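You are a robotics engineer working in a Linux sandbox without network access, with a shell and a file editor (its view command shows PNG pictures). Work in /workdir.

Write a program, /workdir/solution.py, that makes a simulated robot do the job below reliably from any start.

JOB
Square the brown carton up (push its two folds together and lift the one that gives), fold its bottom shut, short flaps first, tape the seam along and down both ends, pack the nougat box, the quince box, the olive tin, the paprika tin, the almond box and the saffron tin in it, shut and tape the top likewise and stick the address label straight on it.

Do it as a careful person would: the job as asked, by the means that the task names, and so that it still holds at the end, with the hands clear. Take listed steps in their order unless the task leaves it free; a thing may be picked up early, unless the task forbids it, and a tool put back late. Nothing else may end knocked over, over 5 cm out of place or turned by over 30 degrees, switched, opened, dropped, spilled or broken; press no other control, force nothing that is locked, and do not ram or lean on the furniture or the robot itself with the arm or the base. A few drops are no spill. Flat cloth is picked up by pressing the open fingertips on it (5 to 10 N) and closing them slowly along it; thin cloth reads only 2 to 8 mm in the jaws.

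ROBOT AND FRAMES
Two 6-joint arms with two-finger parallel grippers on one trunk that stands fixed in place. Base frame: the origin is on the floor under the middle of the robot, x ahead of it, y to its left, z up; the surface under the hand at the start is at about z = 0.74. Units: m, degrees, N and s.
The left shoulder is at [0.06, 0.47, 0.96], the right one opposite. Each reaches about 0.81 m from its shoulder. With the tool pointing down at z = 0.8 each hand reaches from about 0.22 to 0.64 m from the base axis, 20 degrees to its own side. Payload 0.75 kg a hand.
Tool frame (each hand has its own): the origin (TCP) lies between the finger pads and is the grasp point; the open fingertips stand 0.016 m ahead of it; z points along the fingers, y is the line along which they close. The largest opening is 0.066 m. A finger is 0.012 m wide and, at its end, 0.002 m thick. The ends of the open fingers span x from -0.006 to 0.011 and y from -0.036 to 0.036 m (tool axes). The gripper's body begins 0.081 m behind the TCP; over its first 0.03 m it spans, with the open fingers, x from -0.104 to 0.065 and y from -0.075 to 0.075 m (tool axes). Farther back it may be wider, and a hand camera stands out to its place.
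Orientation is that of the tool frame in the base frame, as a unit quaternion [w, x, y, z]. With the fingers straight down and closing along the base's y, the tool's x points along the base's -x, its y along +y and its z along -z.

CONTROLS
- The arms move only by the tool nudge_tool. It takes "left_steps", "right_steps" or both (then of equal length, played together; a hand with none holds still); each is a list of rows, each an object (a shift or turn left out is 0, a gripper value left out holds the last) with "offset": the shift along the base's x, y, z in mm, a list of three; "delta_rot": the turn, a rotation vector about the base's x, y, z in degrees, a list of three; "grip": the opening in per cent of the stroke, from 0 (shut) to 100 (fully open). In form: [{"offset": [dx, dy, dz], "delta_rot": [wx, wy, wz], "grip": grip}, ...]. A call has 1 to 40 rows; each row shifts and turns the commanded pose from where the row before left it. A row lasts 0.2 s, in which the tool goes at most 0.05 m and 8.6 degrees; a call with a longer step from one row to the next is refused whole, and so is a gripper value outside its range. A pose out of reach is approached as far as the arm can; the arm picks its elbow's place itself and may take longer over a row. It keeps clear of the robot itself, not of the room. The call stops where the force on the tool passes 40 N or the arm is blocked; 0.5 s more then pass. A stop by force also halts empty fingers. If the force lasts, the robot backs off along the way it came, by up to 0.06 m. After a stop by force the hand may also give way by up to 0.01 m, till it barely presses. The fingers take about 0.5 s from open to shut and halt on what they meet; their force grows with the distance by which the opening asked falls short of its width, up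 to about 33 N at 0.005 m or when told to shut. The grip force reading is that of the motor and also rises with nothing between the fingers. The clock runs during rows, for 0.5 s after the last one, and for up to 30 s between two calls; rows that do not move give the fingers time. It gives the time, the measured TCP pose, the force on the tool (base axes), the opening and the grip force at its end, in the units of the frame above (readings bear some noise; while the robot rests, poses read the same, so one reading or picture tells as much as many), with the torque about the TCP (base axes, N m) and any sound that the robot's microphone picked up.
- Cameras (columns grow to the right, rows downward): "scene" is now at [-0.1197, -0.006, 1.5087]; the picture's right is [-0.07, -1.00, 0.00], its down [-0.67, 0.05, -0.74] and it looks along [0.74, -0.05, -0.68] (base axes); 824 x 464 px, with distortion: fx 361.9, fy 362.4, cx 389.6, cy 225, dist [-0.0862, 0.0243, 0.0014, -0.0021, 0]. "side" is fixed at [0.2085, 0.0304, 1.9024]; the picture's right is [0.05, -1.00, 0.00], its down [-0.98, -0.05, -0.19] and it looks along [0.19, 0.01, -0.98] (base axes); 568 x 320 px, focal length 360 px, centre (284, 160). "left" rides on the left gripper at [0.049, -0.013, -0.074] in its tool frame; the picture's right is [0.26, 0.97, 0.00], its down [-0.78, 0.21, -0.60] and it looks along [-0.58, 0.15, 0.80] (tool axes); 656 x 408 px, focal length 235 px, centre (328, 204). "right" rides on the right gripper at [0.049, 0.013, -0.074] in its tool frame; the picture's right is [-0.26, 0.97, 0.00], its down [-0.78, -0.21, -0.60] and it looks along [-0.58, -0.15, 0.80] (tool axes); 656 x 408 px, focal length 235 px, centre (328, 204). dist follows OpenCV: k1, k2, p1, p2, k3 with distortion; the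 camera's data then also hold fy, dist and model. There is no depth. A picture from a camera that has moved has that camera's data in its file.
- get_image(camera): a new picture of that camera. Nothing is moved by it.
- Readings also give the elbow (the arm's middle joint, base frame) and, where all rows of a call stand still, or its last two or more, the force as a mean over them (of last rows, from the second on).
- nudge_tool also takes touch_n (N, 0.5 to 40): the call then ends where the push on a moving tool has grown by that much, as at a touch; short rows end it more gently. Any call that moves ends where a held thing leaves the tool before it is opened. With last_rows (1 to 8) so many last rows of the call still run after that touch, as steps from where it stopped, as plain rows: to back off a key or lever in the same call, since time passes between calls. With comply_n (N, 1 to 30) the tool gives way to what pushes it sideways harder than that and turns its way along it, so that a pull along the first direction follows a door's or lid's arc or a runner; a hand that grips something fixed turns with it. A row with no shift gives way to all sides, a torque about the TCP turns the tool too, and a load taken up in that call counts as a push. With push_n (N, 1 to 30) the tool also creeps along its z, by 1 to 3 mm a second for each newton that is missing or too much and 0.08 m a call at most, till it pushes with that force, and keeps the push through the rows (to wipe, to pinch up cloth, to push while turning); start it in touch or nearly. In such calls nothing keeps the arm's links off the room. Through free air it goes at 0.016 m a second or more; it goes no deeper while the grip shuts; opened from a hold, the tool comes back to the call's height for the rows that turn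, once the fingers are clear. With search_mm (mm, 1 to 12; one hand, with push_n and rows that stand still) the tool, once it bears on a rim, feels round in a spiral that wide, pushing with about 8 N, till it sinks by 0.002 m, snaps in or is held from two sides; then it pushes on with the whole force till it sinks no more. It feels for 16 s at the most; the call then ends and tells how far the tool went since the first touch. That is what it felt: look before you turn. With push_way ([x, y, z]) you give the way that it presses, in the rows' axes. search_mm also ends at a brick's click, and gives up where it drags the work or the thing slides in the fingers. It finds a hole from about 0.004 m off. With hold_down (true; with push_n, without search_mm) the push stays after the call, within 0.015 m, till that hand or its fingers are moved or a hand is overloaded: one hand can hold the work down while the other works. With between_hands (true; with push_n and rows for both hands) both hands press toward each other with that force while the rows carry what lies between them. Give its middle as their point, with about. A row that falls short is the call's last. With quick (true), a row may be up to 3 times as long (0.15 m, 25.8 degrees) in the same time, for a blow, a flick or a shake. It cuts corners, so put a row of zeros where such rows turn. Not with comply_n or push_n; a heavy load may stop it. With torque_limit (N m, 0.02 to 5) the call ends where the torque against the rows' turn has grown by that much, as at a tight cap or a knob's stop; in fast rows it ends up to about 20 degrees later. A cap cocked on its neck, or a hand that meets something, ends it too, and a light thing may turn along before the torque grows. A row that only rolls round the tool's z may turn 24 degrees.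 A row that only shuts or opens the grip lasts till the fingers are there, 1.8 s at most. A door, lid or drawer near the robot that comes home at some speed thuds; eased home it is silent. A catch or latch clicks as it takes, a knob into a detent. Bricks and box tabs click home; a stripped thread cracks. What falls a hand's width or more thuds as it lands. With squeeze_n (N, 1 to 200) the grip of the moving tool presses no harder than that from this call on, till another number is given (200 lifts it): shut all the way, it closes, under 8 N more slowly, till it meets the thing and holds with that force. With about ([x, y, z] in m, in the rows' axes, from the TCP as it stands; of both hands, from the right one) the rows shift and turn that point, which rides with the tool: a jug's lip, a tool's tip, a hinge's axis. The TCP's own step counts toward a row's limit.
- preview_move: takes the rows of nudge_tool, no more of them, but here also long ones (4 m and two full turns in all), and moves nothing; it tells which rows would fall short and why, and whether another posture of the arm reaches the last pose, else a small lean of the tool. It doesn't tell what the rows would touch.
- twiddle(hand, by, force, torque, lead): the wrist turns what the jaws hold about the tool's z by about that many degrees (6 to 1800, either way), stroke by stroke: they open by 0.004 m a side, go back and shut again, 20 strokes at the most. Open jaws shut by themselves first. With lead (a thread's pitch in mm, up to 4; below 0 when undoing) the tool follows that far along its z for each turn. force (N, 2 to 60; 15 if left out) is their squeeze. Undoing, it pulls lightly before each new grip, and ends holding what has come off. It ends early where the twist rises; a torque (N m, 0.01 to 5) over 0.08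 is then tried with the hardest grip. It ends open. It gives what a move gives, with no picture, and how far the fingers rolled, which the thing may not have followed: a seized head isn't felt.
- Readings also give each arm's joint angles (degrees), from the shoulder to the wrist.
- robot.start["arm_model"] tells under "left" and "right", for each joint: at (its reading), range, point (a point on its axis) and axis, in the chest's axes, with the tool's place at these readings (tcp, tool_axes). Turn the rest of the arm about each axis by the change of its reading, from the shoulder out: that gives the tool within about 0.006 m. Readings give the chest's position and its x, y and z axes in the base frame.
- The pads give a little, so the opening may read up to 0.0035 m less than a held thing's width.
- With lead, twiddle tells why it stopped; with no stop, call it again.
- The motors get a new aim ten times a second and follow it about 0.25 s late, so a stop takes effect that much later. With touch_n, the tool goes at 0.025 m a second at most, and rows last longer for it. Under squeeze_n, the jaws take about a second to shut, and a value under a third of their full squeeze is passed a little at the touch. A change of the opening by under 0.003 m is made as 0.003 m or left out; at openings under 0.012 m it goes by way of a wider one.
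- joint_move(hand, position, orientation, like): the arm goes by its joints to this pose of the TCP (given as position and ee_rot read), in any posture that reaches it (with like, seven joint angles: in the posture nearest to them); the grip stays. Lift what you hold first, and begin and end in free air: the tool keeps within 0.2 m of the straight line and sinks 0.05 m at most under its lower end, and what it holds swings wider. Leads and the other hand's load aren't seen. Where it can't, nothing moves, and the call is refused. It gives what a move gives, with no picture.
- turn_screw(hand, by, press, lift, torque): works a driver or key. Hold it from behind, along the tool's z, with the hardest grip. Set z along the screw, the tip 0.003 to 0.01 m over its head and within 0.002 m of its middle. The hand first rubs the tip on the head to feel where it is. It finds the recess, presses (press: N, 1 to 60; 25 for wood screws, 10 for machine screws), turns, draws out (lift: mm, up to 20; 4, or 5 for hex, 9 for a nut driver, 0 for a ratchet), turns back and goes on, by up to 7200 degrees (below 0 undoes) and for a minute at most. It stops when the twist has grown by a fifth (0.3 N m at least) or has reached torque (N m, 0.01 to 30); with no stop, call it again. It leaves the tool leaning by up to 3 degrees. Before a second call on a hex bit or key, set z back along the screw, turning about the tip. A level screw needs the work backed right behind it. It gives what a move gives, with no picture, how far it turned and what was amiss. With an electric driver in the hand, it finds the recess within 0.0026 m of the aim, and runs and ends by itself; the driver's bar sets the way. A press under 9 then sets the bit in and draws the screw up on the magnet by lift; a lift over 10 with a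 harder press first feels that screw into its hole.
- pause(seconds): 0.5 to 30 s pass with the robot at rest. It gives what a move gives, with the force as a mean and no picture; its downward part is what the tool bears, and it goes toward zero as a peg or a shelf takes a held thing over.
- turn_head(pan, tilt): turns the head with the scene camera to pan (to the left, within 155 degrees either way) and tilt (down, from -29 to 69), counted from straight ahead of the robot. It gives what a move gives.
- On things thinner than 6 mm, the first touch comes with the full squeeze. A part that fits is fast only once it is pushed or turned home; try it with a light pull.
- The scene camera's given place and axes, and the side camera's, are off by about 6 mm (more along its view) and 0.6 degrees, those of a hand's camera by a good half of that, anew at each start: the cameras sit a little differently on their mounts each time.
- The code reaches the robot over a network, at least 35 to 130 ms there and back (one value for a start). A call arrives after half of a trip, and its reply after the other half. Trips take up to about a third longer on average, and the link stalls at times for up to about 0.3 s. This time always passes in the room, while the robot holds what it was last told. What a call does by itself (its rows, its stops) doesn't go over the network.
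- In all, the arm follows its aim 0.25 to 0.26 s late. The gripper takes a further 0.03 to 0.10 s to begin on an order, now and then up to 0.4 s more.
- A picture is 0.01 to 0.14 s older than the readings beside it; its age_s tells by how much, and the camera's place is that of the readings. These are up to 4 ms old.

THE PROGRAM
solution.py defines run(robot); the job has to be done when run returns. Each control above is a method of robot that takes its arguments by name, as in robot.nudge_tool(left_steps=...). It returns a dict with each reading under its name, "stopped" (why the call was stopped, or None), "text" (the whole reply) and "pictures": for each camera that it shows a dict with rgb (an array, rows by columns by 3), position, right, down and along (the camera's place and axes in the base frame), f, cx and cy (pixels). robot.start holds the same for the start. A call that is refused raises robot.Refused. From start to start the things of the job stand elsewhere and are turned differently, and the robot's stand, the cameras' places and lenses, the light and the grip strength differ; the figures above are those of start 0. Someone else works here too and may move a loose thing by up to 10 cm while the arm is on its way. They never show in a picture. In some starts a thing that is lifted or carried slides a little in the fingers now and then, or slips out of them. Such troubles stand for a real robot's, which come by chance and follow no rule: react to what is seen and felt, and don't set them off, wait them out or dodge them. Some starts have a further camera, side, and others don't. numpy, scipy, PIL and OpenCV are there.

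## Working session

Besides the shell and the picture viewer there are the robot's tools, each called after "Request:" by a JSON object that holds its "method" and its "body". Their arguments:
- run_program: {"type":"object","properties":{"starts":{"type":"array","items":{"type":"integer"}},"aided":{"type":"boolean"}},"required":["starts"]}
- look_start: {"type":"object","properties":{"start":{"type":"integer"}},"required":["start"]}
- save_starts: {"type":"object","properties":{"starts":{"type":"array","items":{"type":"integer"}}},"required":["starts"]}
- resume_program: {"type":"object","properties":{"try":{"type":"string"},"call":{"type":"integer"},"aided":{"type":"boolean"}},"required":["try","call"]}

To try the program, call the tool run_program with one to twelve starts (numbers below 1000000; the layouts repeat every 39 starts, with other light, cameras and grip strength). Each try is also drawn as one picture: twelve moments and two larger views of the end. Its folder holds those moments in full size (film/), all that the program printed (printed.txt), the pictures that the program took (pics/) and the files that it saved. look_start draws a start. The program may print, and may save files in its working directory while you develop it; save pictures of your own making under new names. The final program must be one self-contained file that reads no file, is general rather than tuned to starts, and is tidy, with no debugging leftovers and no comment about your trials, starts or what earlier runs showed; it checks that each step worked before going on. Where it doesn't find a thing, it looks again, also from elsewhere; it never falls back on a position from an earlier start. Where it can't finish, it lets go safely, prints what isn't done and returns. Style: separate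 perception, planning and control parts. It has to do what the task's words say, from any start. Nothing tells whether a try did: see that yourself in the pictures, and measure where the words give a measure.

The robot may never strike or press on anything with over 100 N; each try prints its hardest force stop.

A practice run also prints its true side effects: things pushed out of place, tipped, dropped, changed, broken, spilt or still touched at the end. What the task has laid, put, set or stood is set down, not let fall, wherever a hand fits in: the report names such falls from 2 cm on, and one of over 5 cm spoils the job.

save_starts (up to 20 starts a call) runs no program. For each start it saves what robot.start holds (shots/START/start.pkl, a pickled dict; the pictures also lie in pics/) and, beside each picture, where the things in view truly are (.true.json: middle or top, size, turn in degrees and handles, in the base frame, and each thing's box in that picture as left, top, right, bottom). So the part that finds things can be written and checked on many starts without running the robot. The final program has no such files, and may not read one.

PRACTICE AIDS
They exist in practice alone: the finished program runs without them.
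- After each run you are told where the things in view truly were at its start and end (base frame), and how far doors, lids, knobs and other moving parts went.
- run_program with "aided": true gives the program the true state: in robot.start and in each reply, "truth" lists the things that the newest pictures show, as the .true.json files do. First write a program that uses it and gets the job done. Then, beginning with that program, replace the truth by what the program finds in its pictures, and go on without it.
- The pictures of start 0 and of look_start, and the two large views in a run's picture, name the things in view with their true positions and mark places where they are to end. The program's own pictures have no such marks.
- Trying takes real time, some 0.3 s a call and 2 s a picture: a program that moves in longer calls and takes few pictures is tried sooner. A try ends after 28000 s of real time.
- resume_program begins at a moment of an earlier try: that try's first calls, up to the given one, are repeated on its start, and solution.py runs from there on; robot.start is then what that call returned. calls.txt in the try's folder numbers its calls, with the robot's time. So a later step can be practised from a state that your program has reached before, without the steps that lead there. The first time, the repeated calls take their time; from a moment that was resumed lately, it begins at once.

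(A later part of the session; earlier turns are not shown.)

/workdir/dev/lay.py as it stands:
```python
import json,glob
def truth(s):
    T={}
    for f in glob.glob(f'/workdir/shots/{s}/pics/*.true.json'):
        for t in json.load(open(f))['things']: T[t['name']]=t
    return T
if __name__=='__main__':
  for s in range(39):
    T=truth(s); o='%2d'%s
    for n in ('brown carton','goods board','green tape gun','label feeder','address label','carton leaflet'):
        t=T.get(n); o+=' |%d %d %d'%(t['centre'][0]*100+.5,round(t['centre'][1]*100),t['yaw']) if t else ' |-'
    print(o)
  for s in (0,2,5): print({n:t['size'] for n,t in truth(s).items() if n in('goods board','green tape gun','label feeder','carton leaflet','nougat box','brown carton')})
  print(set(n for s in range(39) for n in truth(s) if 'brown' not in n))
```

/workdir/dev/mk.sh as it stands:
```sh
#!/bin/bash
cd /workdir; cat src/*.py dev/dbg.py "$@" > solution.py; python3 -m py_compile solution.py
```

```bash
cd /workdir && cat src/b_vision.py
```

```text
# ======================================================================================
# Perception: pictures, and fitting boxes and cylinders to what they show
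# ======================================================================================

TABLE = 0.74


def ramp(value, zero, one):
    return np.clip((value - zero) / (one - zero), 0, 1)


def sample(image, uv):
    """The picture's values at places given as rows by columns by 2; zero outside it."""
    uv = np.clip(uv, -99, 9999).astype(np.float32)
    return cv2.remap(image, uv[..., 0], uv[..., 1], cv2.INTER_LINEAR)


def disc(radius):
    return cv2.getStructuringElement(cv2.MORPH_ELLIPSE, (2 * int(radius) + 1,) * 2)


class View:
    """A picture, balanced on the white table, and the place of its camera."""

    def __init__(self, name, picture):
        self.name, self.picture = name, picture
        self.told = Pose(picture["position"], frame(picture["along"], x=np.array(picture["right"], float)))
        self.pose = self.told
        self.joints = None
        self.focal = vec(picture["f"], picture.get("fy", picture["f"]))
        self.centre = vec(picture["cx"], picture["cy"]) - 0.5
        self.distortion = np.array(picture.get("dist", np.zeros(5)), float)
        self.rgb = picture["rgb"].astype(np.float32)
        self.clear = np.ones(self.rgb.shape[:2], np.float32)
        self.rgb /= self.white()
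        r, g, b = cv2.split(cv2.GaussianBlur(self.rgb, (0, 0), 0.7))
        self.value = np.maximum(np.maximum(r, g), b)
        self.saturation = (self.value - np.minimum(np.minimum(r, g), b)) / (self.value + 0.03)
        self.hue = atan2d((g - b) * 0.866, r - (g + b) / 2)

    def white(self):
        table = np.stack(np.meshgrid(np.linspace(0.3, 0.6, 30), np.linspace(-0.6, 0.6, 90), [TABLE]), -1)[:, :, 0]
        for pixels in (sample(self.rgb, self.project(table)).reshape(-1, 3), self.rgb[::4, ::4].reshape(-1, 3)):
            pixels = pixels[pixels.min(1) > np.maximum(0.8 * pixels.max(1), 110)]
            if len(pixels) > 100:
                bluish = pixels[:, 2] / pixels[:, 0]
                pixels = pixels[bluish >= np.percentile(bluish, 30)]
                return np.median(pixels[pixels.min(1) >= np.median(pixels.min(1))], 0)
        return np.float32(215)

    def project(self, points, pose=None):
        local = (pose or self.pose).inverse() @ points
        flat = local[..., :2] / np.maximum(local[..., 2:], 1e-3)
        if self.distortion.any():
            k1, k2, p1, p2, _ = self.distortion
            square = np.minimum((flat ** 2).sum(-1, keepdims=True), 4)
            skew = 2 * (flat @ (p2, p1))[..., None]
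            flat = flat * (1 + k1 * square + k2 * square ** 2 + skew) + square * (p2, p1)
        return flat * self.focal + self.centre

    def hide(self, balls):
        """Marks where the robot, given as balls (x, y, z, radius), is in the picture."""
        height, width = self.clear.shape
        uv = np.stack(np.meshgrid(np.arange(1.5, width, 4), np.arange(1.5, height, 4)), -1)
        flat = cv2.undistortPoints(((uv - self.centre) / self.focal).reshape(-1, 1, 2), np.eye(3), self.distortion)
        rays = np.c_[flat[:, 0], np.ones(len(flat))]
        rays /= np.linalg.norm(rays, axis=1, keepdims=True)
        middles = self.pose.inverse() @ balls[:, :3]
        grazing = (middles ** 2).sum(1) - balls[:, 3] ** 2
        hit = (rays @ middles[grazing > 0].T > np.sqrt(grazing[grazing > 0])).any(1)
        self.clear = cv2.resize(np.float32(~hit).reshape(uv.shape[:2]), (width, height))

    def tint(self, hue, width, least, most=2.0):
        """How well each pixel has this hue, and a saturation between least and most."""
        return np.float32(ramp(np.abs(wrap(self.hue - hue)), width + 5, width - 1)
                          * ramp(self.saturation, least - 0.05, least + 0.05)
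                          * ramp(self.saturation, most + 0.05, most - 0.05))

    def on_plane(self, image, middle, radius, cell):
        """The picture as seen from above on the level plane through middle: x along rows, y down."""
        steps = np.arange(-round(radius / cell), round(radius / cell) + 1) * cell
        uv = self.project(np.stack(np.meshgrid(steps, steps, [0]), -1)[:, :, 0] + middle)
        return sample(image, uv) * sample(self.clear, uv)


class Box:
    """A box with these half sizes."""
    CORNERS = np.array(list(itertools.product((-1, 1), repeat=3)), float)
    EDGES = [(np.eye(3)[a], np.eye(3)[(a + 1) % 3] * i, np.eye(3)[(a + 2) % 3] * j)
             for a in range(3) for i in (-1, 1) for j in (-1, 1)]

    def __init__(self, pose, half):
        self.pose, self.half = pose, np.array(half, float)

    def corners(self):
        return self.pose @ (self.CORNERS * self.half)

    def edges(self, eye, step):
        """In its own axes, for an eye there: points on the edges in sight, their direction, and the way out."""
        found = [np.zeros((0, 9))]
        for along, one, other in self.EDGES:
            facing = sum(eye @ side > abs(self.half @ side) for side in (one, other))
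            count = int(2 * (self.half @ along) / step)
            if count and (facing == 1 or facing == 2 and self.half.min() > 0.004):
                middle = (one + other) * self.half
                out = unit(cross(along, middle - eye) if facing == 1 else one + other)
                points = middle + np.outer((np.arange(count) + 0.5) / count * 2 - 1, along * self.half)
                found.append(np.c_[points, np.tile(np.r_[along, out * np.sign(out @ middle)], (count, 1))])
        return np.split(np.concatenate(found), 3, axis=1)

    def blocks(self, eye, points, beyond=False):
        """Which rays from the eye meet it before their point (or, with beyond, anywhere)."""
        start, way = (eye - self.pose.p) @ self.pose.R, (points - eye) @ self.pose.R + 1e-12
        near, far = (-self.half - start) / way, (self.half - start) / way
        enters, leaves = np.minimum(near, far).max(1), np.maximum(near, far).min(1)
        return (enters < leaves) & (leaves > 0) & (beyond | (enters < 1))

    def distance(self, points):
        outside = np.abs(self.pose.inverse() @ points) - self.half
        return np.linalg.norm(np.maximum(outside, 0), axis=-1) + np.minimum(outside.max(-1), 0)


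class Cylinder(Box):
    """A cylinder about its z."""
    CORNERS = np.array([(cosd(a), sind(a), z) for a in range(0, 360, 20) for z in (-1, 1)])

    def __init__(self, pose, radius, half_height):
        super().__init__(pose, (radius, radius, half_height))

    def edges(self, eye, step):
        radius, _, height = self.half
        angles = np.linspace(0, 360, max(8, int(2 * np.pi * radius / step)), endpoint=False)
        out = np.c_[cosd(angles), sind(angles), 0 * angles]
        found = []
        for end in (-1, 1):
            rim, along = out * radius + Z * end * height, np.cross(Z, out)
            way = np.cross(along, rim - eye)
            way *= np.sign((way * rim).sum(1, keepdims=True)) / np.linalg.norm(way, axis=1, keepdims=True)
            found.append(np.c_[rim, along, way][(end * eye[2] > height) | (out @ eye > radius)])
            grazing = np.degrees(np.arccos(radius / max(norm(eye[:2]), radius)))
            side = heading(atan2d(eye[1], eye[0]) + end * grazing)
            found += [np.r_[side * radius + Z * z, Z, side][None] for z in np.arange(step - height, height, step)]
        return np.split(np.concatenate(found), 3, axis=1)

    def blocks(self, eye, points, beyond=False):
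        start, way = (eye - self.pose.p) @ self.pose.R, (points - eye) @ self.pose.R + 1e-12
        square = (way[:, :2] ** 2).sum(1)
        nearest = -(way[:, :2] @ start[:2]) / square
        chord = np.sqrt(np.maximum(nearest ** 2 - (start[:2] @ start[:2] - self.half[0] ** 2) / square, 0))
        low, high = np.sort([(-self.half[2] - start[2]) / way[:, 2], (self.half[2] - start[2]) / way[:, 2]], axis=0)
        enters, leaves = np.maximum(low, nearest - chord), np.minimum(high, nearest + chord)
        return (enters < leaves) & (leaves > 0) & (beyond | (enters < 1))

    def distance(self, points):
        local = self.pose.inverse() @ points
        outside = np.stack([np.linalg.norm(local[..., :2], axis=-1), np.abs(local[..., 2])], -1) - self.half[1:]
        return np.linalg.norm(np.maximum(outside, 0), axis=-1) + np.minimum(outside.max(-1), 0)


class Edge:
    """A straight piece of an outline, with the way out of the thing."""

    def __init__(self, start, end, out):
        self.pose, self.length = Pose(start, frame(end - start, x=out)), norm(end - start)

    def edges(self, eye, step):
        out = unit(cross(Z, eye))
        along = np.linspace(0.1, 0.9, 12)[:, None] * Z * self.length
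        return along, 0 * along + Z, 0 * along + out * np.sign(out[0])

    def blocks(self, eye, points, beyond=False):
        return np.zeros(len(points), bool)


class Outline:
    """Points on the edges of some parts that a view should show, and the edges found near them."""

    def __init__(self, parts, view, only=None, screens=()):
        eye, rows = view.pose.p, []
        for i in range(len(parts)) if only is None else only:
            pose = parts[i].pose
            local, along, out = parts[i].edges(pose.inverse() @ eye, max(4 * norm(pose.p - eye) / view.focal[0], 0.003))
            rows.append(np.c_[np.full(len(local), i), local, pose @ local, along @ pose.R.T, out @ pose.R.T])
        index, local, points, along, out = np.split(np.concatenate(rows), [1, 4, 7, 10], axis=1)
        uv = view.project(points)
        tangent = view.project(points + along * 1e-4) - uv
        normal = tangent[:, ::-1] * (1, -1) / (np.linalg.norm(tangent, axis=1, keepdims=True) + 1e-12)
        normal *= np.sign(((view.project(points + out * 1e-4) - uv) * normal).sum(1, keepdims=True))
        keep = (points - eye) @ view.pose.R[:, 2] > 0.02
        if len(uv):
            keep &= sample(view.clear, uv[None])[0] > 0.99
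        keep &= ~np.any([part.blocks(eye, points + out * 0.0012) for part in [*parts, *screens]], axis=0)
        self.view, self.index, self.local = view, index[keep, 0].astype(int), local[keep]
        self.points, self.uv, self.normal = points[keep], uv[keep], normal[keep]
        self.rim = ~np.any([part.blocks(eye, (points + out * 0.003)[keep], True) for part in parts], axis=0)
        self.offset, self.strength = np.zeros((2, keep.sum()))

    def search(self, reach, tint=None):
        """Seeks within reach pixels across each edge: on the rim for the end of the tint, else for any step."""
        if not len(self.uv):
            return self
        steps = np.arange(-reach - 3, reach + 4)
        across = self.uv[:, None] + self.normal[:, None] * steps[:, None]
        lines = [across + self.normal[:, None, ::-1] * (side, -side) for side in (-1.3, 0, 1.3)]
        colour = sum(sample(self.view.rgb, line) for line in lines) / 3

        def step_in(values):
            return (values[:, 4:-2] + values[:, 5:-1] - values[:, 2:-4] - values[:, 1:-5]) / 2

        change = step_in(colour)
        strength = np.linalg.norm(change, axis=2) / (colour[:, 3:-3].mean(2) + 0.25) * 2.5
        if tint is not None:
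            fading = -step_in(sum(sample(tint, line) for line in lines) / 3)
            strength = np.where(self.rim[:, None], fading * (1 + 0.2 * np.tanh(strength)), strength * (reach <= 4))
            change = change - 0.85 * change.mean(2, keepdims=True) * self.rim[:, None, None]
        strength = strength * (sample(self.view.clear, across)[:, 3:-3] > 0.99)
        best = (strength * (1 - 0.35 * np.abs(steps[3:-3]) / (reach + 1))).argmax(1)
        rows = np.arange(len(best))
        window = colour[rows[:, None], best[:, None] + np.arange(7)]
        slope = np.maximum(np.einsum("nsc,nc->ns", np.diff(window, axis=1), change[rows, best]), 0) ** 2 + 1e-12
        self.offset = best - reach + slope @ np.arange(-2.5, 3) / slope.sum(1)
        self.strength = np.minimum(strength[rows, best], 1)
        return self

    def misses(self, parts, pose=None):
        """How many pixels each point, as these parts have it, lies off the edge found for it."""
        axes, places = np.array([part.pose.R for part in parts]), np.array([part.pose.p for part in parts])
        points = places[self.index] + np.einsum("nij,nj->ni", axes[self.index], self.local)
        return ((self.view.project(points, pose) - self.uv) * self.normal).sum(1) - self.offset


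def fit(model, guess, spread, views, tint=None, reaches=(10, 6, 3, 2), cameras=None, screens=(), prior=None):
    """Adjusts the numbers of a model till its edges lie on those in the views.

    model turns the numbers into parts, cameras (if given) into the views' poses; spread tells how
    far each may be off. Returns them and the share of the rim that was found where it should be.
    """
    x, spread = np.array(guess, float), np.array(spread, float)
    prior = x.copy() if prior is None else prior
    tints = [tint and tint(view) for view in views]

    def misses(x):
        parts, poses = model(x), cameras(x) if cameras else [None] * len(views)
        return np.concatenate([outline.misses(parts, pose) for outline, pose in zip(outlines, poses)])

    for reach in reaches:
        for view, pose in zip(views, cameras(x) if cameras else ()):
            view.pose = pose
        outlines = [Outline(model(x), view, screens=screens).search(reach, t) for view, t in zip(views, tints)]
        trust = ramp(np.concatenate([outline.strength for outline in outlines]), 0.15, 0.5)
        left = misses(x)
        slopes = np.array([(misses(x + d * 1e-3) - left) / 1e-3 for d in np.diag(spread)]).T
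        move = np.zeros(len(x))
        for scale in np.linspace(max(reach / 2, 0.7), max(reach / 6, 0.7), 6):
            weighted = slopes.T * trust / (1 + ((left + slopes @ move) / scale) ** 2) / (4 + scale ** 2)
            move = -np.linalg.solve(weighted @ slopes + np.eye(len(x)), weighted @ left + (x - prior) / spread)
        x = x + move * spread
    for view, pose in zip(views, cameras(x) if cameras else ()):
        view.pose = pose
    return x, support(model(x), views, tint, screens)


def support(parts, views, tint=None, screens=()):
    """The share of the parts' rim that the views show where it should be."""
    outlines = [Outline(parts, view, screens=screens).search(3, tint and tint(view)) for view in views]
    found = sum((o.rim & (o.strength > 0.25) & (np.abs(o.offset) < 1.5)).sum() for o in outlines)
    return found / max(sum(o.rim.sum() for o in outlines), 20)


def match(view, likeness, model, middle, radius, yaws, cell=0.003, unlike=0):
    """Seeks a thing within radius of middle, by its likeness in each pixel.

    model turns (x, y, yaw) into parts, of which the first so many are unlike the thing.
    Returns the best (x, y, yaw) and its score, 1 at best.
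    """
    eye, shadows = view.pose.p, []
    for yaw in yaws:
        rays = [part.corners() - eye for part in model(vec(*middle[:2], yaw))]
        shadows.append([(eye + r * (middle[2] - eye[2]) / np.minimum(r[:, 2:], -0.02) - middle)[:, :2] for r in rays])
    border = 0.012
    half = int(np.ceil((max(np.abs(s).max() for shadow in shadows for s in shadow) + border) / cell)) + 1
    seen = view.on_plane(2 * likeness - 1, middle, (round(radius / cell) + half) * cell, cell)
    best = (-9.0, None)
    for yaw, shadow in zip(yaws, shadows):
        inside = np.zeros((2 * half + 1,) * 2, np.float32)
        for i, points in reversed(list(enumerate(shadow))):
            cv2.fillConvexPoly(inside, cv2.convexHull(np.int32((points / cell + half) * 16)), int(i >= unlike), shift=4)
        ring = cv2.dilate(inside, disc(border / cell)) - inside
        scores = cv2.matchTemplate(seen, 0.6 * inside / inside.sum() - 0.4 * ring / ring.sum(), cv2.TM_CCORR)
        _, score, _, place = cv2.minMaxLoc(scores)
        if score > best[0]:
            best = (score, vec(*(middle[:2] + (np.array(place) - len(scores) // 2) * cell), yaw))
    return best[1], best[0]


def match_edges(view, model, guess, radius, turn, screens=(), cell=0.002):
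    """The (x, y, yaw) near the guess at which the model's edges lie best on edges of the picture."""
    blur = max(0.6 * cell * view.focal[0] / norm(view.pose.p - model(guess)[0].pose.p), 0.8)
    soft = np.log(cv2.GaussianBlur(view.rgb, (0, 0), blur) + 0.15)
    slopes = [cv2.Sobel(soft, -1, 1 - k, k) * view.clear[..., None] * blur / 8 for k in (0, 1)]
    steps = np.arange(-radius, radius + 1e-6, cell)
    shifts = np.array([(x, y, 0) for x in steps for y in steps])
    best = (-1.0, guess)
    for yaw in guess[2] + np.arange(-turn, turn + 1, 4):
        outline = Outline(model(vec(*guess[:2], yaw)), view, screens=screens)
        if len(outline.uv) > 10:
            uv = view.project(outline.points + shifts[:, None])
            across, along = (np.linalg.norm(sum(sample(slopes[k], uv) * way[:, k:k + 1] for k in (0, 1)), axis=2)
                             for way in (outline.normal, outline.normal[:, ::-1] * (1, -1)))
            scores = np.clip((across - along) / 0.1, -0.3, 1).mean(1)
            if scores.max() > best[0]:
                best = (scores.max(), vec(*(guess[:2] + shifts[scores.argmax(), :2]), yaw))
    return best[1], best[0]
```

```bash
cd /workdir && cat src/c_things.py src/d_eyes.py
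```

```text
# ======================================================================================
# Perception: the things of the job
# ======================================================================================

LYING, ON_FLAPS, UPRIGHT = "lying", "on its flaps", "upright"
LENGTH, WIDTH, HEIGHT, CARD, FLAP = 0.21, 0.14, 0.096, 0.004, 0.071
FAR, LEFT, NEAR, RIGHT = range(4)


def brown(view):
    return view.tint(32, 8, 0.24, 0.62)


class Carton:
    """The carton as a tube: x along its long walls, z toward the end that is being worked on.

    corner is the angle between the walls; flaps tells how far those of that end are folded in.
    """

    def __init__(self, x, y, yaw, corner, stance, flaps=(0, 0, 0, 0)):
        self.numbers, self.stance, self.flaps = vec(x, y, yaw, corner), stance, np.array(flaps, float)
        self.yaw, self.corner, self.u = yaw, corner, heading(yaw)
        self.w = cross(Z, self.u)
        if stance == LYING:
            self.pose = Pose(vec(x, y, TABLE + CARD + WIDTH / 2 * sind(corner)), frame(-self.w, x=self.u))
        else:
            self.pose = Pose(vec(x, y, TABLE + HEIGHT / 2 + (FLAP if stance == ON_FLAPS else CARD / 2)), rot_z(yaw))
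        self.middle = self.pose.p
        self.top = self.middle + Z * (HEIGHT + CARD) / 2

    def moved(self, numbers):
        return Carton(*numbers, *self.numbers[len(numbers):], self.stance, self.flaps)

    def with_flaps(self, angles):
        return Carton(*self.numbers, self.stance, [angles.get(side, old) for side, old in enumerate(self.flaps)])

    def facing(self, yaw):
        """The same standing carton, with its x the way that is nearer to yaw."""
        halves = round((yaw - self.yaw) / 180)
        return Carton(*self.numbers + (0, 0, 180 * halves, 0), self.stance, np.roll(self.flaps, 2 * halves))

    def wall(self, side):
        """The middle of a wall, with its y outward."""
        slant = heading(self.corner)
        centre, along = (slant * WIDTH / 2, X) if side % 2 else (X * LENGTH / 2, -slant)
        sign = 1 if side < 2 else -1
        out = cross(Z, along)
        return self.pose @ Pose(sign * (centre + out * CARD / 2), np.column_stack([sign * along, sign * out, Z]))

    def hinge(self, side, end=1):
        """The middle of a flap's crease, with its y outward and its z along the unfolded flap."""
        return self.wall(side) @ Pose(Z * end * (HEIGHT / 2 - (0 if side % 2 else CARD)), np.diag([end, 1.0, end]))

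    def flap(self, side, angle, end=1):
        pose = self.hinge(side, end) @ Pose(np.zeros(3), rot_x(angle)) @ Pose(Z * (FLAP + 0.001) / 2, np.eye(3))
        return Box(pose, ((LENGTH if side % 2 else WIDTH) / 2 - 0.0025, CARD / 2, (FLAP - 0.001) / 2))

    def parts(self):
        """The four flaps of the working end, the walls, and the other flaps."""
        return ([self.flap(side, self.flaps[side]) for side in range(4)]
                + [Box(self.wall(side), ((LENGTH if side % 2 else WIDTH) / 2, CARD / 2, HEIGHT / 2)) for side in range(4)]
                + [self.flap(side, 0, -1) for side in range(4) if self.stance != UPRIGHT])

    def model(self, numbers):
        return self.moved(numbers).parts()


def find_flat_carton(view):
    """The flat carton anywhere before the robot, and how sure that is."""
    flat = Carton(0.42, 0.05, 0, 2, LYING)
    rough, _ = match(view, brown(view), flat.model, flat.middle, 0.25, range(-180, 0, 6), 0.006)
    place, backing = fit(flat.model, rough, (0.02, 0.02, 6), [view], brown, (8, 5, 3))
    return flat.moved(place), backing


def by_its_creases(flat, views):
    """The flat carton turned so that its x points to the fold that gives, as the slots of its upper side tell."""
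    def darkness(carton, view):
        uv = view.project(carton.pose @ np.array([(-0.035 + dx, 0.004, z) for dx in (-0.012, -0.002, 0, 0.002, 0.012)
                                                  for z in (-0.1, -0.085, -0.07, 0.07, 0.085, 0.1)])).reshape(5, -1, 2)
        shade = sample(view.rgb.mean(2), uv)
        return ((np.minimum(shade[0], shade[4]) - shade[1:4].min(0)) * sample(view.clear, uv).min(0)).sum()

    return max((flat, flat.moved(flat.numbers + (0, 0, 180, 0))), key=lambda c: sum(darkness(c, view) for view in views))


def flap_evidence(carton, side, views, tints, screens):
    """How much of a flap's edges the views show where this carton has them, less what they lack."""
    parts, total = carton.parts(), 0.0
    for view, tint in zip(views, tints):
        outline = Outline(parts, view, [side], screens).search(2, tint)
        total += (np.minimum(outline.strength, 0.6) * np.exp(-outline.offset ** 2 / 2.5) - 0.17).sum()
    return total


def find_carton(expected, views, radius, flaps=None, screens=()):
    """The carton within radius of where it is expected, and how sure that is.

    flaps: for each side whose flap may have moved, the least and the greatest angle.
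    """
    tints, flaps = [brown(view) for view in views], flaps or {}
    turn = min(90, 15 + 400 * radius)
    place, _ = match(views[0], tints[0], expected.model, expected.middle, radius,
                     expected.yaw + np.arange(-turn, turn + 1, 4), 0.004)
    x, _ = fit(expected.model, np.r_[place, expected.corner], (0.008, 0.008, 4, 2), views, brown, (6, 4, 3), screens=screens)
    carton = expected.moved(x)
    spread = np.r_[0.004, 0.004, 2, 2, [5 if side in flaps else 2 for side in range(4)]]
    for _ in range(2 if flaps else 1):
        for side, (least, most) in flaps.items():
            angles = np.arange(least, most + 1, 4)
            scores = [flap_evidence(carton.with_flaps({side: a}), side, views, tints, screens) for a in angles]
            carton = carton.with_flaps({side: angles[np.argmax(scores - 0.01 * np.abs(angles - expected.flaps[side]))]})
        x, backing = fit(lambda x: Carton(*x[:4], expected.stance, x[4:]).parts(), np.r_[carton.numbers, carton.flaps],
                         spread, views, brown, (3, 2, 2), screens=screens)
        carton = Carton(*x[:4], expected.stance, x[4:])
    return carton, backing


def find_lying_carton(expected, views):
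    """The carton on its side, however far it stands open."""
    def score(corner):
        guess = Carton(*expected.numbers[:3], corner, LYING)
        place, likeness = match(views[0], brown(views[0]), guess.model, guess.middle, 0.1, guess.yaw + np.arange(-24, 25, 6), 0.005)
        return likeness, guess.moved(place)

    guesses = sorted(map(score, (2, 20, 40, 55, 70, 85, 100)), key=lambda item: -item[0])
    return max((find_carton(guess, views, 0.01) for _, guess in guesses[:3]), key=lambda item: item[1])


GOODS = {  # size, and hue, its tolerance and least saturation
    "nougat box": ((0.100, 0.042, 0.024), None),
    "quince box": ((0.066, 0.046, 0.034), (29, 8, 0.54)),
    "olive tin": ((0.066, 0.044, 0.030), (92, 20, 0.25)),
    "paprika tin": ((0.050, 0.036, 0.040), (3, 10, 0.45)),
    "almond box": ((0.060, 0.040, 0.036), (-145, 15, 0.35)),
    "saffron tin": ((0.042, 0.034, 0.024), (50, 7, 0.55)),
}
BOARD = vec(0.2, 0.3, 0.01)


def lying_box(size, foot):
    """The model of a box that stands level; a fourth number, if any, raises it."""
    return lambda x: [Box(Pose(vec(x[0], x[1], foot + size[2] / 2 + sum(x[3:])), rot_z(x[2])), np.array(size) / 2)]


def pale_wood(view):
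    return view.tint(41, 7, 0.12, 0.31)


def lettered_cream(view):
    """Pale, with dark lettering near."""
    stroke = disc(max(2, 0.007 * view.focal[0] / (view.pose.p[2] - TABLE)))
    paper = cv2.morphologyEx(view.rgb, cv2.MORPH_CLOSE, stroke)
    light = paper.max(2)
    pale = ramp((light - paper.min(2)) / (light + 0.03), 0.19, 0.11) * ramp(light, 0.6, 0.8)
    ink = ramp((paper - view.rgb).mean(2) / (light + 0.03), 0.08, 0.2) * cv2.erode(pale, disc(1))
    return np.float32(pale * ramp(cv2.blur(cv2.dilate(ink, stroke), (2 * len(stroke) - 1,) * 2), 0.05, 0.4))


def goods_tint(name, view):
    colour = GOODS[name][1]
    return colour and view.tint(*colour)


def yaw_of(pose):
    return atan2d(pose.R[1, 0], pose.R[0, 0])


def find_goods(name, view, middle, radius, foot, size=None):
    """One of the goods as a box, and how sure that is."""
    size, tint = size or GOODS[name][0], goods_tint(name, view)
    model = lying_box(size, foot)
    sought = lying_box((*size[:2], 0), foot + size[2]) if tint is None else model
    likeness, place = lettered_cream(view) if tint is None else tint, middle
    for span in (radius, 0.02):
        place, score = match(view, likeness, sought, vec(*place[:2], foot + size[2]), span, range(0, 180, 6), 0.002)
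    place, backing = fit(model, place, (0.005, 0.005, 6), [view], lambda view: tint, (4, 3, 2))
    return model(place)[0], min(2 * score, 0.3 + backing)


def box_close_up(box, view, screens=()):
    """A box that is roughly known, by its edges alone: from near, glare takes its colours."""
    model = lying_box(2 * box.half, box.pose.p[2] - box.half[2])
    place, score = match_edges(view, model, vec(*box.pose.p[:2], yaw_of(box.pose)), 0.03, 48, screens)
    place, _ = fit(model, place, (0.003, 0.003, 4), [view], None, (3, 2), screens=screens)
    return model(place)[0], score


def find_board(view):
    model = lying_box(BOARD, TABLE)
    wares = np.max([goods_tint(name, view) for name in GOODS if GOODS[name][1]], axis=0)
    likeness = np.maximum(pale_wood(view), 0.8 * wares)
    place, score = match(view, likeness, model, vec(0.48, 0.38, TABLE), 0.25, range(0, 180, 5), 0.005)
    place, _ = fit(model, place, (0.01, 0.01, 5), [view], pale_wood, (5, 3))
    return model(place), 2 * score


ROLLER = 0.012
GUN_HEIGHT = TABLE + 0.029
GUN_CENTRE = vec(-0.14, 0.052, 0)
GUN_BALLS = np.array([(0, 0, 0, 0.027), (-0.04, 0.018, 0, 0.034), (-0.104, 0.061, 0, 0.06), (-0.16, 0.035, 0, 0.035)]
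                     + [(x, 0.035, 0, 0.019) for x in (-0.21, -0.245, -0.28)])


def gun_parts(pose):
    """The hub, handle and roll of the tape gun: its origin is in the roller, x to the nose, y to the roll."""
    def at(*place):
        return pose @ Pose(vec(*place), np.eye(3))

    return [Cylinder(at(-0.104, 0.061, 0), 0.038, 0.0255), Box(at(-0.228, 0.035, 0), (0.0645, 0.009, 0.0155)),
            Cylinder(at(-0.104, 0.061, 0), 0.054, 0.025)]


def whole_gun(pose):
    return gun_parts(pose) + [Box(pose @ Pose(vec(-0.085, 0.012, 0), np.eye(3)), (0.098, 0.025, 0.029))]


def lying_gun(x):
    """The gun's pose on the table, from the place of its middle."""
    return Pose(vec(x[0], x[1], GUN_HEIGHT), rot_z(x[2])) @ Pose(-GUN_CENTRE, np.eye(3))


def gun_green(view):
    return view.tint(145, 25, 0.17)


def gun_colours(view):
    return np.maximum(gun_green(view), view.tint(30, 9, 0.46))


def find_gun(view, middle, radius):
    def greens(x):
        hub, handle, _ = gun_parts(lying_gun(x))
        return [Cylinder(hub.pose + Z * hub.half[2], hub.half[0], 0), handle]

    place = middle
    for span, yaws in ((radius, range(-180, 180, 8)), (0.02, None)):
        place, score = match(view, gun_green(view), greens, vec(*place[:2], GUN_HEIGHT + 0.02), span,
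                             yaws or place[2] + np.arange(-8, 9, 2))
    return gun_close_up(lying_gun(place), view)[0], 1.5 * score


def gun_close_up(gun, view):
    """The lying gun whose place is known to a centimetre or two."""
    reach = 0.022 * view.focal[0] / norm(view.pose.p - gun.p)
    place, _ = fit(lambda x: gun_parts(lying_gun(x)), vec(*(gun @ GUN_CENTRE)[:2], yaw_of(gun)), (0.008, 0.008, 4), [view],
                   gun_colours, np.geomspace(reach, 2, 5).round().astype(int))
    return lying_gun(place), support(gun_parts(lying_gun(place)), [view])


LABEL = vec(0.09, 0.06, 0)
LABEL_HEIGHT = TABLE + 0.0755
FEEDER = vec(0.1086, 0.118, 0.074)


def feeder_parts(x):
    """The label and the feeder under it, from the label's middle and the way into the feeder."""
    label = Pose(vec(x[0], x[1], LABEL_HEIGHT), rot_z(x[2]))
    return [Box(label, LABEL / 2), Box(label @ Pose(vec(0.0425, 0, -0.0385), np.eye(3)), FEEDER / 2)]


def slate(view):
    bluish = np.maximum(ramp(view.saturation, 0.25, 0.15), ramp(np.abs(wrap(view.hue + 140)), 45, 30))
    return np.float32(ramp(view.value, 0.74, 0.6) * bluish)


def find_feeder(views, middle, radius):
    view, place = views[0], middle
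    for span in (radius, 0.02):
        place, score = match(view, slate(view), feeder_parts, vec(*place[:2], LABEL_HEIGHT), span, range(-84, 85, 6), unlike=1)
    body = feeder_parts(place)[1].pose.p
    guesses = [vec(*(body - 0.0425 * heading(yaw))[:2], yaw) for yaw in place[2] + vec(0, 90, -90) if abs(yaw) < 100]
    place, _ = max((match_edges(view, feeder_parts, guess, 0.024, 12) for guess in guesses), key=lambda item: item[1])
    place, backing = fit(feeder_parts, place, (0.004, 0.004, 4), views, None, (4, 3, 2))
    return feeder_parts(place), min(2 * score, 0.3 + backing)


def leaflet_parts(x):
    """The leaflet on its stand, from the middle of its foot."""
    foot = Pose(vec(x[0], x[1], TABLE), rot_z(x[2]) @ rot_y(33))
    return [Box(foot @ Pose(Z * 0.158, np.eye(3)), (0.003, 0.21, 0.158))]


def find_leaflet(view):
    """By its rows of drawings on white."""
    stroke = disc(0.036 * view.focal[0])
    paper = cv2.morphologyEx(view.rgb.min(2), cv2.MORPH_CLOSE, stroke)
    drawn = ramp(paper - view.rgb.min(2), 0.15, 0.3)
    likeness = np.float32(ramp(paper, 0.6, 0.75) * ramp(cv2.morphologyEx(drawn, cv2.MORPH_CLOSE, stroke), 0.2, 0.6))
    place = vec(0.66, 0.05)
    for radius in (0.25, 0.08, 0.03):
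        place, score = match(view, likeness, leaflet_parts, vec(*place[:2], TABLE), radius, range(-30, 31, 6), 0.008)
    place, _ = fit(leaflet_parts, place, (0.02, 0.02, 5), [view], None, (8, 5, 3))
    return leaflet_parts(place), 2 * score

# ======================================================================================
# Perception: where the cameras and the hands truly are
# ======================================================================================

ZERO_SPREAD = vec(1.5, 0.4, 0.4, 2.5, 2.0, 2.0)
MOUNT_SPREAD = vec(0.003, 0.003, 0.005, 0.35, 0.35, 0.35)
FINGER_EDGES = [Edge(vec(*start) * (1, side, 1), vec(*end) * (1, side, 1), vec(*out) * (1, side, 1))
                for side in (1, -1) for start, end, out in (
                    ((0.0087, 0.033, 0.016), (0.0159, 0.0491, -0.02), X),
                    ((0.0098, 0.033, 0.016), (-0.0022, 0.033, 0.016), Z),
                    ((-0.0022, 0.033, 0.016), (-0.0102, 0.033, -0.03), -X - Y))]
HEAD_SPREAD = vec(0.006, 0.006, 0.01, 0.6, 0.6, 0.6)


def small_pose(numbers):
    return Pose(numbers[:3], from_rotvec(numbers[3:]))


def told_tool(hand, reply):
    w, x, y, z = reply[hand + "_ee_rot"]
    return Pose(reply[hand + "_position"], Rotation.from_quat([x, y, z, w]).as_matrix())


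class Eyes:
    """The cameras, and the errors of their mounts and of the joints' zeros."""

    def __init__(self, start):
        self.mounts = {h: told_tool(h, start).inverse() @ View(h, start["pictures"][h]).told for h in HANDS}
        self.errors = np.zeros(30)

    def zero(self, hand, errors=None):
        return (self.errors if errors is None else errors)[12 * HANDS.index(hand):][:6]

    def hand_camera(self, hand, read, errors):
        tool = forward(hand, read + self.zero(hand, errors))
        return tool @ self.mounts[hand] @ small_pose(errors[12 * HANDS.index(hand) + 6:][:6])

    def place(self, view, errors):
        if view.name in HANDS:
            return self.hand_camera(view.name, view.joints, errors)
        return view.told @ small_pose(errors[24:])

    def view(self, name, picture, read, balls):
        """read: the joint readings of each arm; balls: what of the robot may be in the way."""
        view = View(name, picture)
        if name in HANDS:
            view.joints = inverse(name, view.told @ self.mounts[name].inverse(), read[name])
            view.joints = read[name] if view.joints is None else view.joints
        view.pose = self.place(view, self.errors)
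        view.hide(balls)
        return view

    def mount_error(self, hand, views):
        """How the camera sits, from where its pictures show the open fingers."""
        view = View(hand, dict(views[0].picture, rgb=np.median([view.picture["rgb"] for view in views], axis=0)))
        error, backing = fit(lambda x: FINGER_EDGES, np.zeros(6), MOUNT_SPREAD, [view],
                             lambda view: np.float32(ramp(view.value, 0.62, 0.4)), (40, 30, 20, 12, 8, 4, 3, 2),
                             lambda x: [self.mounts[hand] @ small_pose(x)])
        return error * (backing > 0.4)

    def calibrate(self, carton, views):
        """Fits the errors so that all views agree on the flat carton; returns it, and each view's support."""
        for i, hand in enumerate(HANDS):
            self.errors[12 * i + 6:][:6] = self.mount_error(hand, [view for view in views if view.name == hand])
        known = MOUNT_SPREAD * (0.2, 0.2, 0.12, 1, 1, 1)
        spread = np.r_[0.01, 0.01, 1, 0.5, ZERO_SPREAD, known, ZERO_SPREAD, known, HEAD_SPREAD]
        x, _ = fit(lambda x: carton.model(x[:4]), np.r_[carton.numbers, self.errors], spread, views, brown,
                   (40, 25, 14, 8, 4, 3, 2), lambda x: [self.place(view, x[4:]) for view in views])
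        self.errors, carton = x[4:], carton.moved(x[:4])
        return carton, [support(carton.parts(), [view], brown) for view in views]

    def telling_postures(self, hand, postures, count):
        """Those of the postures whose pictures together tell most about the hand's errors."""
        spread = np.r_[ZERO_SPREAD, MOUNT_SPREAD, ZERO_SPREAD, MOUNT_SPREAD][:12]
        slopes = []
        for q in postures:
            base, columns = self.hand_camera(hand, q, 0 * self.errors), []
            for i in range(12):
                errors = np.zeros(30)
                errors[12 * HANDS.index(hand) + i] = spread[i]
                moved = self.hand_camera(hand, q, errors)
                columns.append(np.r_[(moved.p - base.p) / 0.001, to_rotvec(moved.R @ base.R.T) / 0.2])
            slopes.append(np.array(columns))
        known, chosen = np.eye(12), []
        for _ in range(count):
            best = min(set(range(len(postures))) - set(chosen),
                       key=lambda i: np.trace(np.linalg.inv(known + slopes[i] @ slopes[i].T)))
            known, chosen = known + slopes[best] @ slopes[best].T, chosen + [best]
        return [postures[i] for i in chosen]
```

```bash
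cd /workdir && cat dev/harness.py dev/vz.py mk.sh; ls runs | tail -20
```

```text
# ---------------------------------------------------------------- development harness
import builtins, pickle, time, glob, copy, traceback, sys, os
np.set_printoptions(precision=1, suppress=True, linewidth=200)
def log(*a):
    with open('log.txt','a') as f: builtins.print(*a,file=f)
def mm(v): return (np.asarray(v)*1000).round().astype(int).tolist()
def _panels(th,fl):
    e=vec(cosd(th),0,sind(th)); n=vec(-sind(th),0,cosd(th)); A=vec(-.105,0,.0035); B=vec(.105,0,.0035)
    W={'front':((A+B)/2-Z*.002,Z,.049),'back':((A+B)/2+e*.14+Z*.002,-Z,.049),'left':(A+e*.07+n*.002,-n,.045),'right':(B+e*.07-n*.002,n,.045)}; o={}
    for k,(c,inw,h) in W.items():
        o['brown carton' if k=='front' else f'brown carton {k} wall']=c
        for s,nm in ((-1,'bottom'),(1,'top')):
            nm=f'brown carton {k} {nm} flap'; a=fl.get(nm,0); o[nm]=c+s*Y*h+.035*(s*Y*cosd(a)+inw*sind(a))
    return o
def true_carton(T,like,off=0*Z):
    fl={n:t['now'] for n,t in T.items() if 'flap' in n}
    ths=[t['now'] if 'back' not in n else 180-t['now'] for n,t in T.items() if n.endswith('wall')]; th=ths[0] if ths else like.corner; P=_panels(th,fl)
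    ns=[n for n in P if n in T]
    if len(ns)<3: return None
    A=np.array([P[n] for n in ns]); B=np.array([T[n]['centre'] for n in ns]); R=Rotation.align_vectors(B-B.mean(0),A-A.mean(0))[0].as_matrix(); K=Pose(B.mean(0)-R@A.mean(0),R)
    m=K@(vec(0,0,.0035)+.07*vec(cosd(th),0,sind(th)))+off; yaw=atan2d(R[1,0],R[0,0])
    if abs(R[2,1])<.7: c=Carton(*m[:2],like.yaw+wrap(yaw-like.yaw),th,LYING,like.flaps*0); c.odd=abs(R[2,2])<.99; return c
    up=R[2,1]>0; end='top' if up else 'bottom'; order=('right','front','left','back') if up else ('right','back','left','front')
    c=Carton(*m[:2],yaw,180-th if up else th,UPRIGHT if up else ON_FLAPS,[fl.get(f'brown carton {k} {end} flap',np.nan) for k in order]).facing(like.yaw)
    c.seen=~np.isnan(c.flaps); c.flaps=np.where(c.seen,c.flaps,like.flaps); c.odd=abs(R[2,1])<.995 or abs(m[2]-c.middle[2])>.004; return c
def cs(c): return '%s %s y%.0f c%.1f %s'%(c.stance[:2],mm(c.middle[:2]),c.yaw,c.corner,c.flaps.round().astype(int).tolist() if c.stance!=LYING else '')+(' ODD' if getattr(c,'odd',0) else '')
def _flat(o):
    if isinstance(o,(Pose,Box,Carton,Arm,Room,Eyes)): return ('@',type(o).__name__,_flat(o.__dict__))
    if isinstance(o,dict): return {k:_flat(v) for k,v in o.items()}
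    if isinstance(o,list): return [_flat(v) for v in o]
    return copy.deepcopy(o)
def _unflat(o):
    if isinstance(o,tuple) and o and isinstance(o[0],str) and o[0]=='@': x=object.__new__(globals()[o[1]]); x.__dict__.update(_unflat(o[2])); return x
    if isinstance(o,dict): return {k:_unflat(v) for k,v in o.items()}
    if isinstance(o,list): return [_unflat(v) for v in o]
    return o
class Spy:
    def __init__(s,robot): s.r=robot; s.start=robot.start; s.Refused=robot.Refused; s.T={}; s.n=0; s.t=robot.start.get('time_s',0)
    def __getattr__(s,name):
        def call(**k):
            r=getattr(s.r,name)(**k); s.n+=1; s.t=r.get('time_s',s.t); s.last=r
            if name=='get_image': s.T={t['name']:t for t in r.get('truth') or []}
            odd=[k[:60] for k in r if 'reach' in k]
            if r.get('stopped') or odd or r.get('sound'): log('  !%d t%d'%(s.n,s.t),sys._getframe(1).f_code.co_name,(r.get('stopped') or '')[:110],*odd,r.get('sound') or '')
            return r
        return call
class DevJob(Job):
    def __init__(s,robot):
        if 'left_position' not in robot.start: robot.start=robot.pause(seconds=.5)
        spy=Spy(robot); s.V=[]; s.snaps={}; s.off=0*Z; s.done=0
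        if RESUME:
            snap=pickle.load(open(f'/workdir/runs/{RESUME[0]}/snaps.pkl','rb'))[RESUME[1]]; s.robot=spy; s.body=Body(spy); s.__dict__.update(_unflat(snap)); spy.n=RESUME[1]
            s.body.arms=s.arms; s.body.left,s.body.right=s.arms['left'],s.arms['right']; s.body.take(robot.start)
        else: Job.__init__(s,spy)
    def snap(s,name):
        s.snaps[s.robot.n]=_flat({k:v for k,v in s.__dict__.items() if k not in('robot','body','V','snaps')}); log('== %s call %d t%d'%(name,s.robot.n,s.robot.t))
    def look(s,name='scene'):
        v=Job.look(s,name); s.seen=s.robot.T
        s.V.append(dict(name=name,n=s.robot.n,by=[sys._getframe(i).f_code.co_name for i in range(1,5)],pic=dict(v.picture,rgb=cv2.imencode('.png',v.picture['rgb'])[1]),T=s.robot.T,off=s.off,
            **_flat(dict(pose=v.pose,balls=np.concatenate([s.balls(h) for h in HANDS]),tools={h:a.pose for h,a in s.arms.items()},carton=s.carton,gun=s.gun,label=s.label,goods=s.goods,grip=getattr(s,'grip',None)))))
        return v
    def say(s,*hs): log('  t%d'%s.robot.t,sys._getframe(2).f_code.co_name,*[f"{h[0]}:{mm(s.arms[h].pose.p)} sh{mm(s.arms[h].shortfall)} F{s.arms[h].force.round().astype(int).tolist()} w{s.arms[h].opening*1000:.1f}" for h in hs])
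    def work(s,strokes,*a,**k):
        ok=Job.work(s,strokes,*a,**k)
        if VERBOSE: s.say(*strokes)
        return ok
    def hold(s,t):
        Job.hold(s,t)
        if VERBOSE: s.say(*HANDS); s.look(); c=true_carton(s.seen,s.carton,s.off); log('  held',c and cs(c))
    def find_the_rest(s,view):
        t=[t for t in (true_carton(v['T'],s.carton) for v in s.V[-8:]) if t]; t=t and t[-1]
        if t: s.off=(s.carton.middle-t.middle)*(1,1,0); log('flat',cs(s.carton),'true',cs(t),'zero',s.eyes.zero('left'),s.eyes.zero('right'))
        Job.find_the_rest(s,view)
    def judge(s,old,what):
        t=true_carton(s.seen,s.carton,s.off) if s.seen else None; c=s.carton
        if t is None: log('  %s %d ?'%(what,s.robot.n),cs(c)); return None
        bad=norm(t.middle-c.middle)>.005 or abs(t.yaw-c.yaw)>3 or abs(t.corner-c.corner)>3.5 or np.abs(t.flaps-c.flaps).max()>12
        log('  %s %d'%(what,s.robot.n),cs(t),*(['!!VISION',cs(c)] if bad else ['d',mm((c.middle-t.middle)[:2]),'%.1f %.1f'%(c.yaw-t.yaw,c.corner-t.corner)]))
        if bad and TRUTH: s.note_carton(t); return norm(t.middle-old.middle)
    def see_carton(s,*a,**k):
        old=s.carton; t0=time.process_time()
        try: r=Job.see_carton(s,*a,**k)
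        except Failure:
            if not (TRUTH and s.seen): raise
            log('  !!LOST'); r=0
        s.V[-1]['args']=(a,k); r2=s.judge(old,sys._getframe(1).f_code.co_name)
        return r if r2 is None else r2
    def see_lying_carton(s): old=s.carton; Job.see_lying_carton(s); s.judge(old,'lying')
    def check(s,name,centre,yaw,period):
        t=getattr(s,'seen',{}).get(name)
        if not t: return None
        d=centre-t['centre']-s.off; a=wrap(yaw-t['yaw'],period); bad=norm(d[:2])>.007 or abs(a)>6
        if bad or VERBOSE and s.done: log('  %s %d'%(name,s.robot.n),'!!VISION' if bad else '',mm(d),round(a),'tilt',t['tilt'])
        return (np.array(t['centre'])+s.off,yaw-a) if bad and TRUTH else None
    def note_gun(s,g):
        if sys._getframe(1).f_code.co_name!='put_gun_back':
            t=s.check('green tape gun',g@vec(-.14,.052,0),yaw_of(g),360)
            if t: g=lying_gun((*t[0][:2],t[1]))
        Job.note_gun(s,g)
    def note_feeder(s,p):
        t=s.check('address label',p[0].pose.p,yaw_of(p[0].pose)-90,180); Job.note_feeder(s,feeder_parts((*t[0][:2],t[1]+90)) if t else p)
    def note_goods(s,n,b):
        t=s.check(n,b.pose.p,yaw_of(b.pose),180); Job.note_goods(s,n,Box(Pose(t[0],rot_z(t[1])),b.half) if t else b)
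def run(robot):
    job=DevJob(robot); t0=time.process_time()
    try:
        steps=job.steps()
        while job.done<min(len(steps),UNTIL):
            job.snap(steps[job.done][0]); steps[job.done][1](); job.done+=1
        job.snap('end')
    except Exception: log(traceback.format_exc(limit=-4).replace('^','').replace('~',''))
    finally:
        log('cpu %d'%(time.process_time()-t0)); pickle.dump(job.V,open('views.pkl','wb')); pickle.dump(job.snaps,open('snaps.pkl','wb'))
"""offline helpers: from vz import *"""
import sys,glob,json,pickle,time
sys.path.insert(0,'/workdir/dev')
exec(''.join(open(f).read() for f in sorted(glob.glob('/workdir/src/[a-g]*.py'))))
from lay import truth
np.set_printoptions(precision=1,suppress=True,linewidth=200)
def mm(v): return (np.asarray(v)*1000).round().astype(int).tolist()
def load(f):
    p=json.load(open(f[:-4]+'.json')); p['rgb']=cv2.imread(f)[...,::-1]; return p
def draw(view,things,box=None,k=2,size=None,reach=0,tint=None):
    im=np.uint8(np.clip(view.rgb*215*(.6+.4*view.clear[...,None]),0,255))[...,::-1]; O=[Outline(p,view) for p in things]
    if box is None:
        uv=np.concatenate([o.uv for o in O]+[np.zeros((0,2))]); uv=uv if len(uv) else np.array([[0,0],[600,400.]]); c=(uv.min(0)+uv.max(0))/2; r=(uv.max(0)-uv.min(0))/2+8
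        s=np.array(size or (2*r*k)); r=s/2*max(2*r/s); box=np.r_[c-r,c+r]
    box=np.array(box,float); k=size[0]/(box[2]-box[0]) if size else k; size=size or tuple(int(x) for x in (box[2:]-box[:2])*k)
    im=cv2.warpAffine(np.ascontiguousarray(im),np.array([[k,0,-k*box[0]],[0,k,-k*box[1]]]),size,flags=cv2.INTER_CUBIC)
    for o in O:
        for u,r in zip(o.uv,o.rim): cv2.circle(im,tuple(((u-box[:2])*k).round().astype(int).tolist()),1,(255,0,255) if r else (255,255,0),-1)
    return im
def montage(ims,cols,out='/workdir/tmp/a.png',names=()):
    for im,n in zip(ims,names): cv2.putText(im,str(n),(3,14),0,.5,(0,0,255),1)
    ims=ims+[ims[0]*0]*(-len(ims)%cols); cv2.imwrite(out,np.vstack([np.hstack(ims[i:i+cols]) for i in range(0,len(ims),cols)]))
def shot(s,cam):
    st=pickle.load(open(f'/workdir/shots/{s}/start.pkl','rb')); v=View(cam,st['pictures'][cam])
    v.hide(np.concatenate([arm_balls(h,np.delete(st[h+'_joint angles'],2),.066) for h in HANDS])); return v
def survey(run):
    V,T,ml,mr=pickle.load(open(f'/workdir/runs/{run}/views.pkl','rb')); s=int(run.split('start')[1])
    E=Eyes(pickle.load(open(f'/workdir/shots/{s%39}/start.pkl','rb'))); E.mounts={'left':Pose(**ml),'right':Pose(**mr)}
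    for v in V: v['pic']['rgb']=cv2.imdecode(v['pic']['rgb'],1)
    def mk(i): v=V[i]; return E.view(v['name'],v['pic'],v['q'],np.concatenate([arm_balls(h,v['q'][h]+E.zero(h),.066) for h in HANDS]))
    return E,V,T,mk
RUNS=['071_start%d'%s for s in (17,3,35,2,14)]
def free_sizes():
    i0=Outline.__init__
    def init(s,parts,*a,**k): i0(s,parts,*a,**k); s.h0=np.array([p.half for p in parts])+1e-9
    def misses(s,parts,pose=None):
        A,P,H=[np.array(x) for x in zip(*[(p.pose.R,p.pose.p,p.half+1e-9) for p in parts])]
        return ((s.view.project(P[s.index]+np.einsum("nij,nj->ni",A[s.index],s.local*(H/s.h0)[s.index]),pose)-s.uv)*s.normal).sum(1)-s.offset
    Outline.__init__,Outline.misses=init,misses
def rooms():
    o={}
    for s,(th,n,g) in pickle.load(open('/workdir/tmp/rooms.pkl','rb')).items():
        r=Room(); r.things|={k:[Box(Pose(p,R),h) if t=='Box' else Cylinder(Pose(p,R),h[0],h[2]) for t,p,R,h in P] for k,P in th.items() if k not in('table','platform')}; o[s]=(r,Carton(*n,LYING),Pose(**g))
    return o
exec(open('/workdir/dev/harness.py').read().split('class Spy')[0].replace("def log(","def _log("))
def views(run):
    V=pickle.load(open(f'/workdir/runs/{run}/views.pkl','rb'))
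    for v in V: v.update(_unflat({k:v[k] for k in('pose','tools','carton','gun','label','goods','grip')}))
    return V
def mkview(v):
    w=View(v['name'],dict(v['pic'],rgb=cv2.imdecode(v['pic']['rgb'],1))); w.pose=v['pose']; w.hide(v['balls']); return w
#!/bin/bash
# mk.sh "UNTIL=..;RESUME=('run',call);TRUTH=..;VERBOSE=.."
cd /workdir; (cat src/*.py dev/harness.py; echo "UNTIL=99;RESUME=None;TRUTH=1;VERBOSE=1"; echo "$1") > solution.py; python3 -m pyflakes solution.py 2>/dev/null | grep -v "imported but\|redefinition" ; python3 -c "compile(open('solution.py').read(),'s','exec')"
060_start17
061_start17
062_start17
063_start17
064_start17
065_start17
066_start17
067_start17
068_start17
069_start17
070_start17
071_start14
071_start17
071_start2
071_start3
071_start35
072_start17
072_start3
073_start17
073_start3
```

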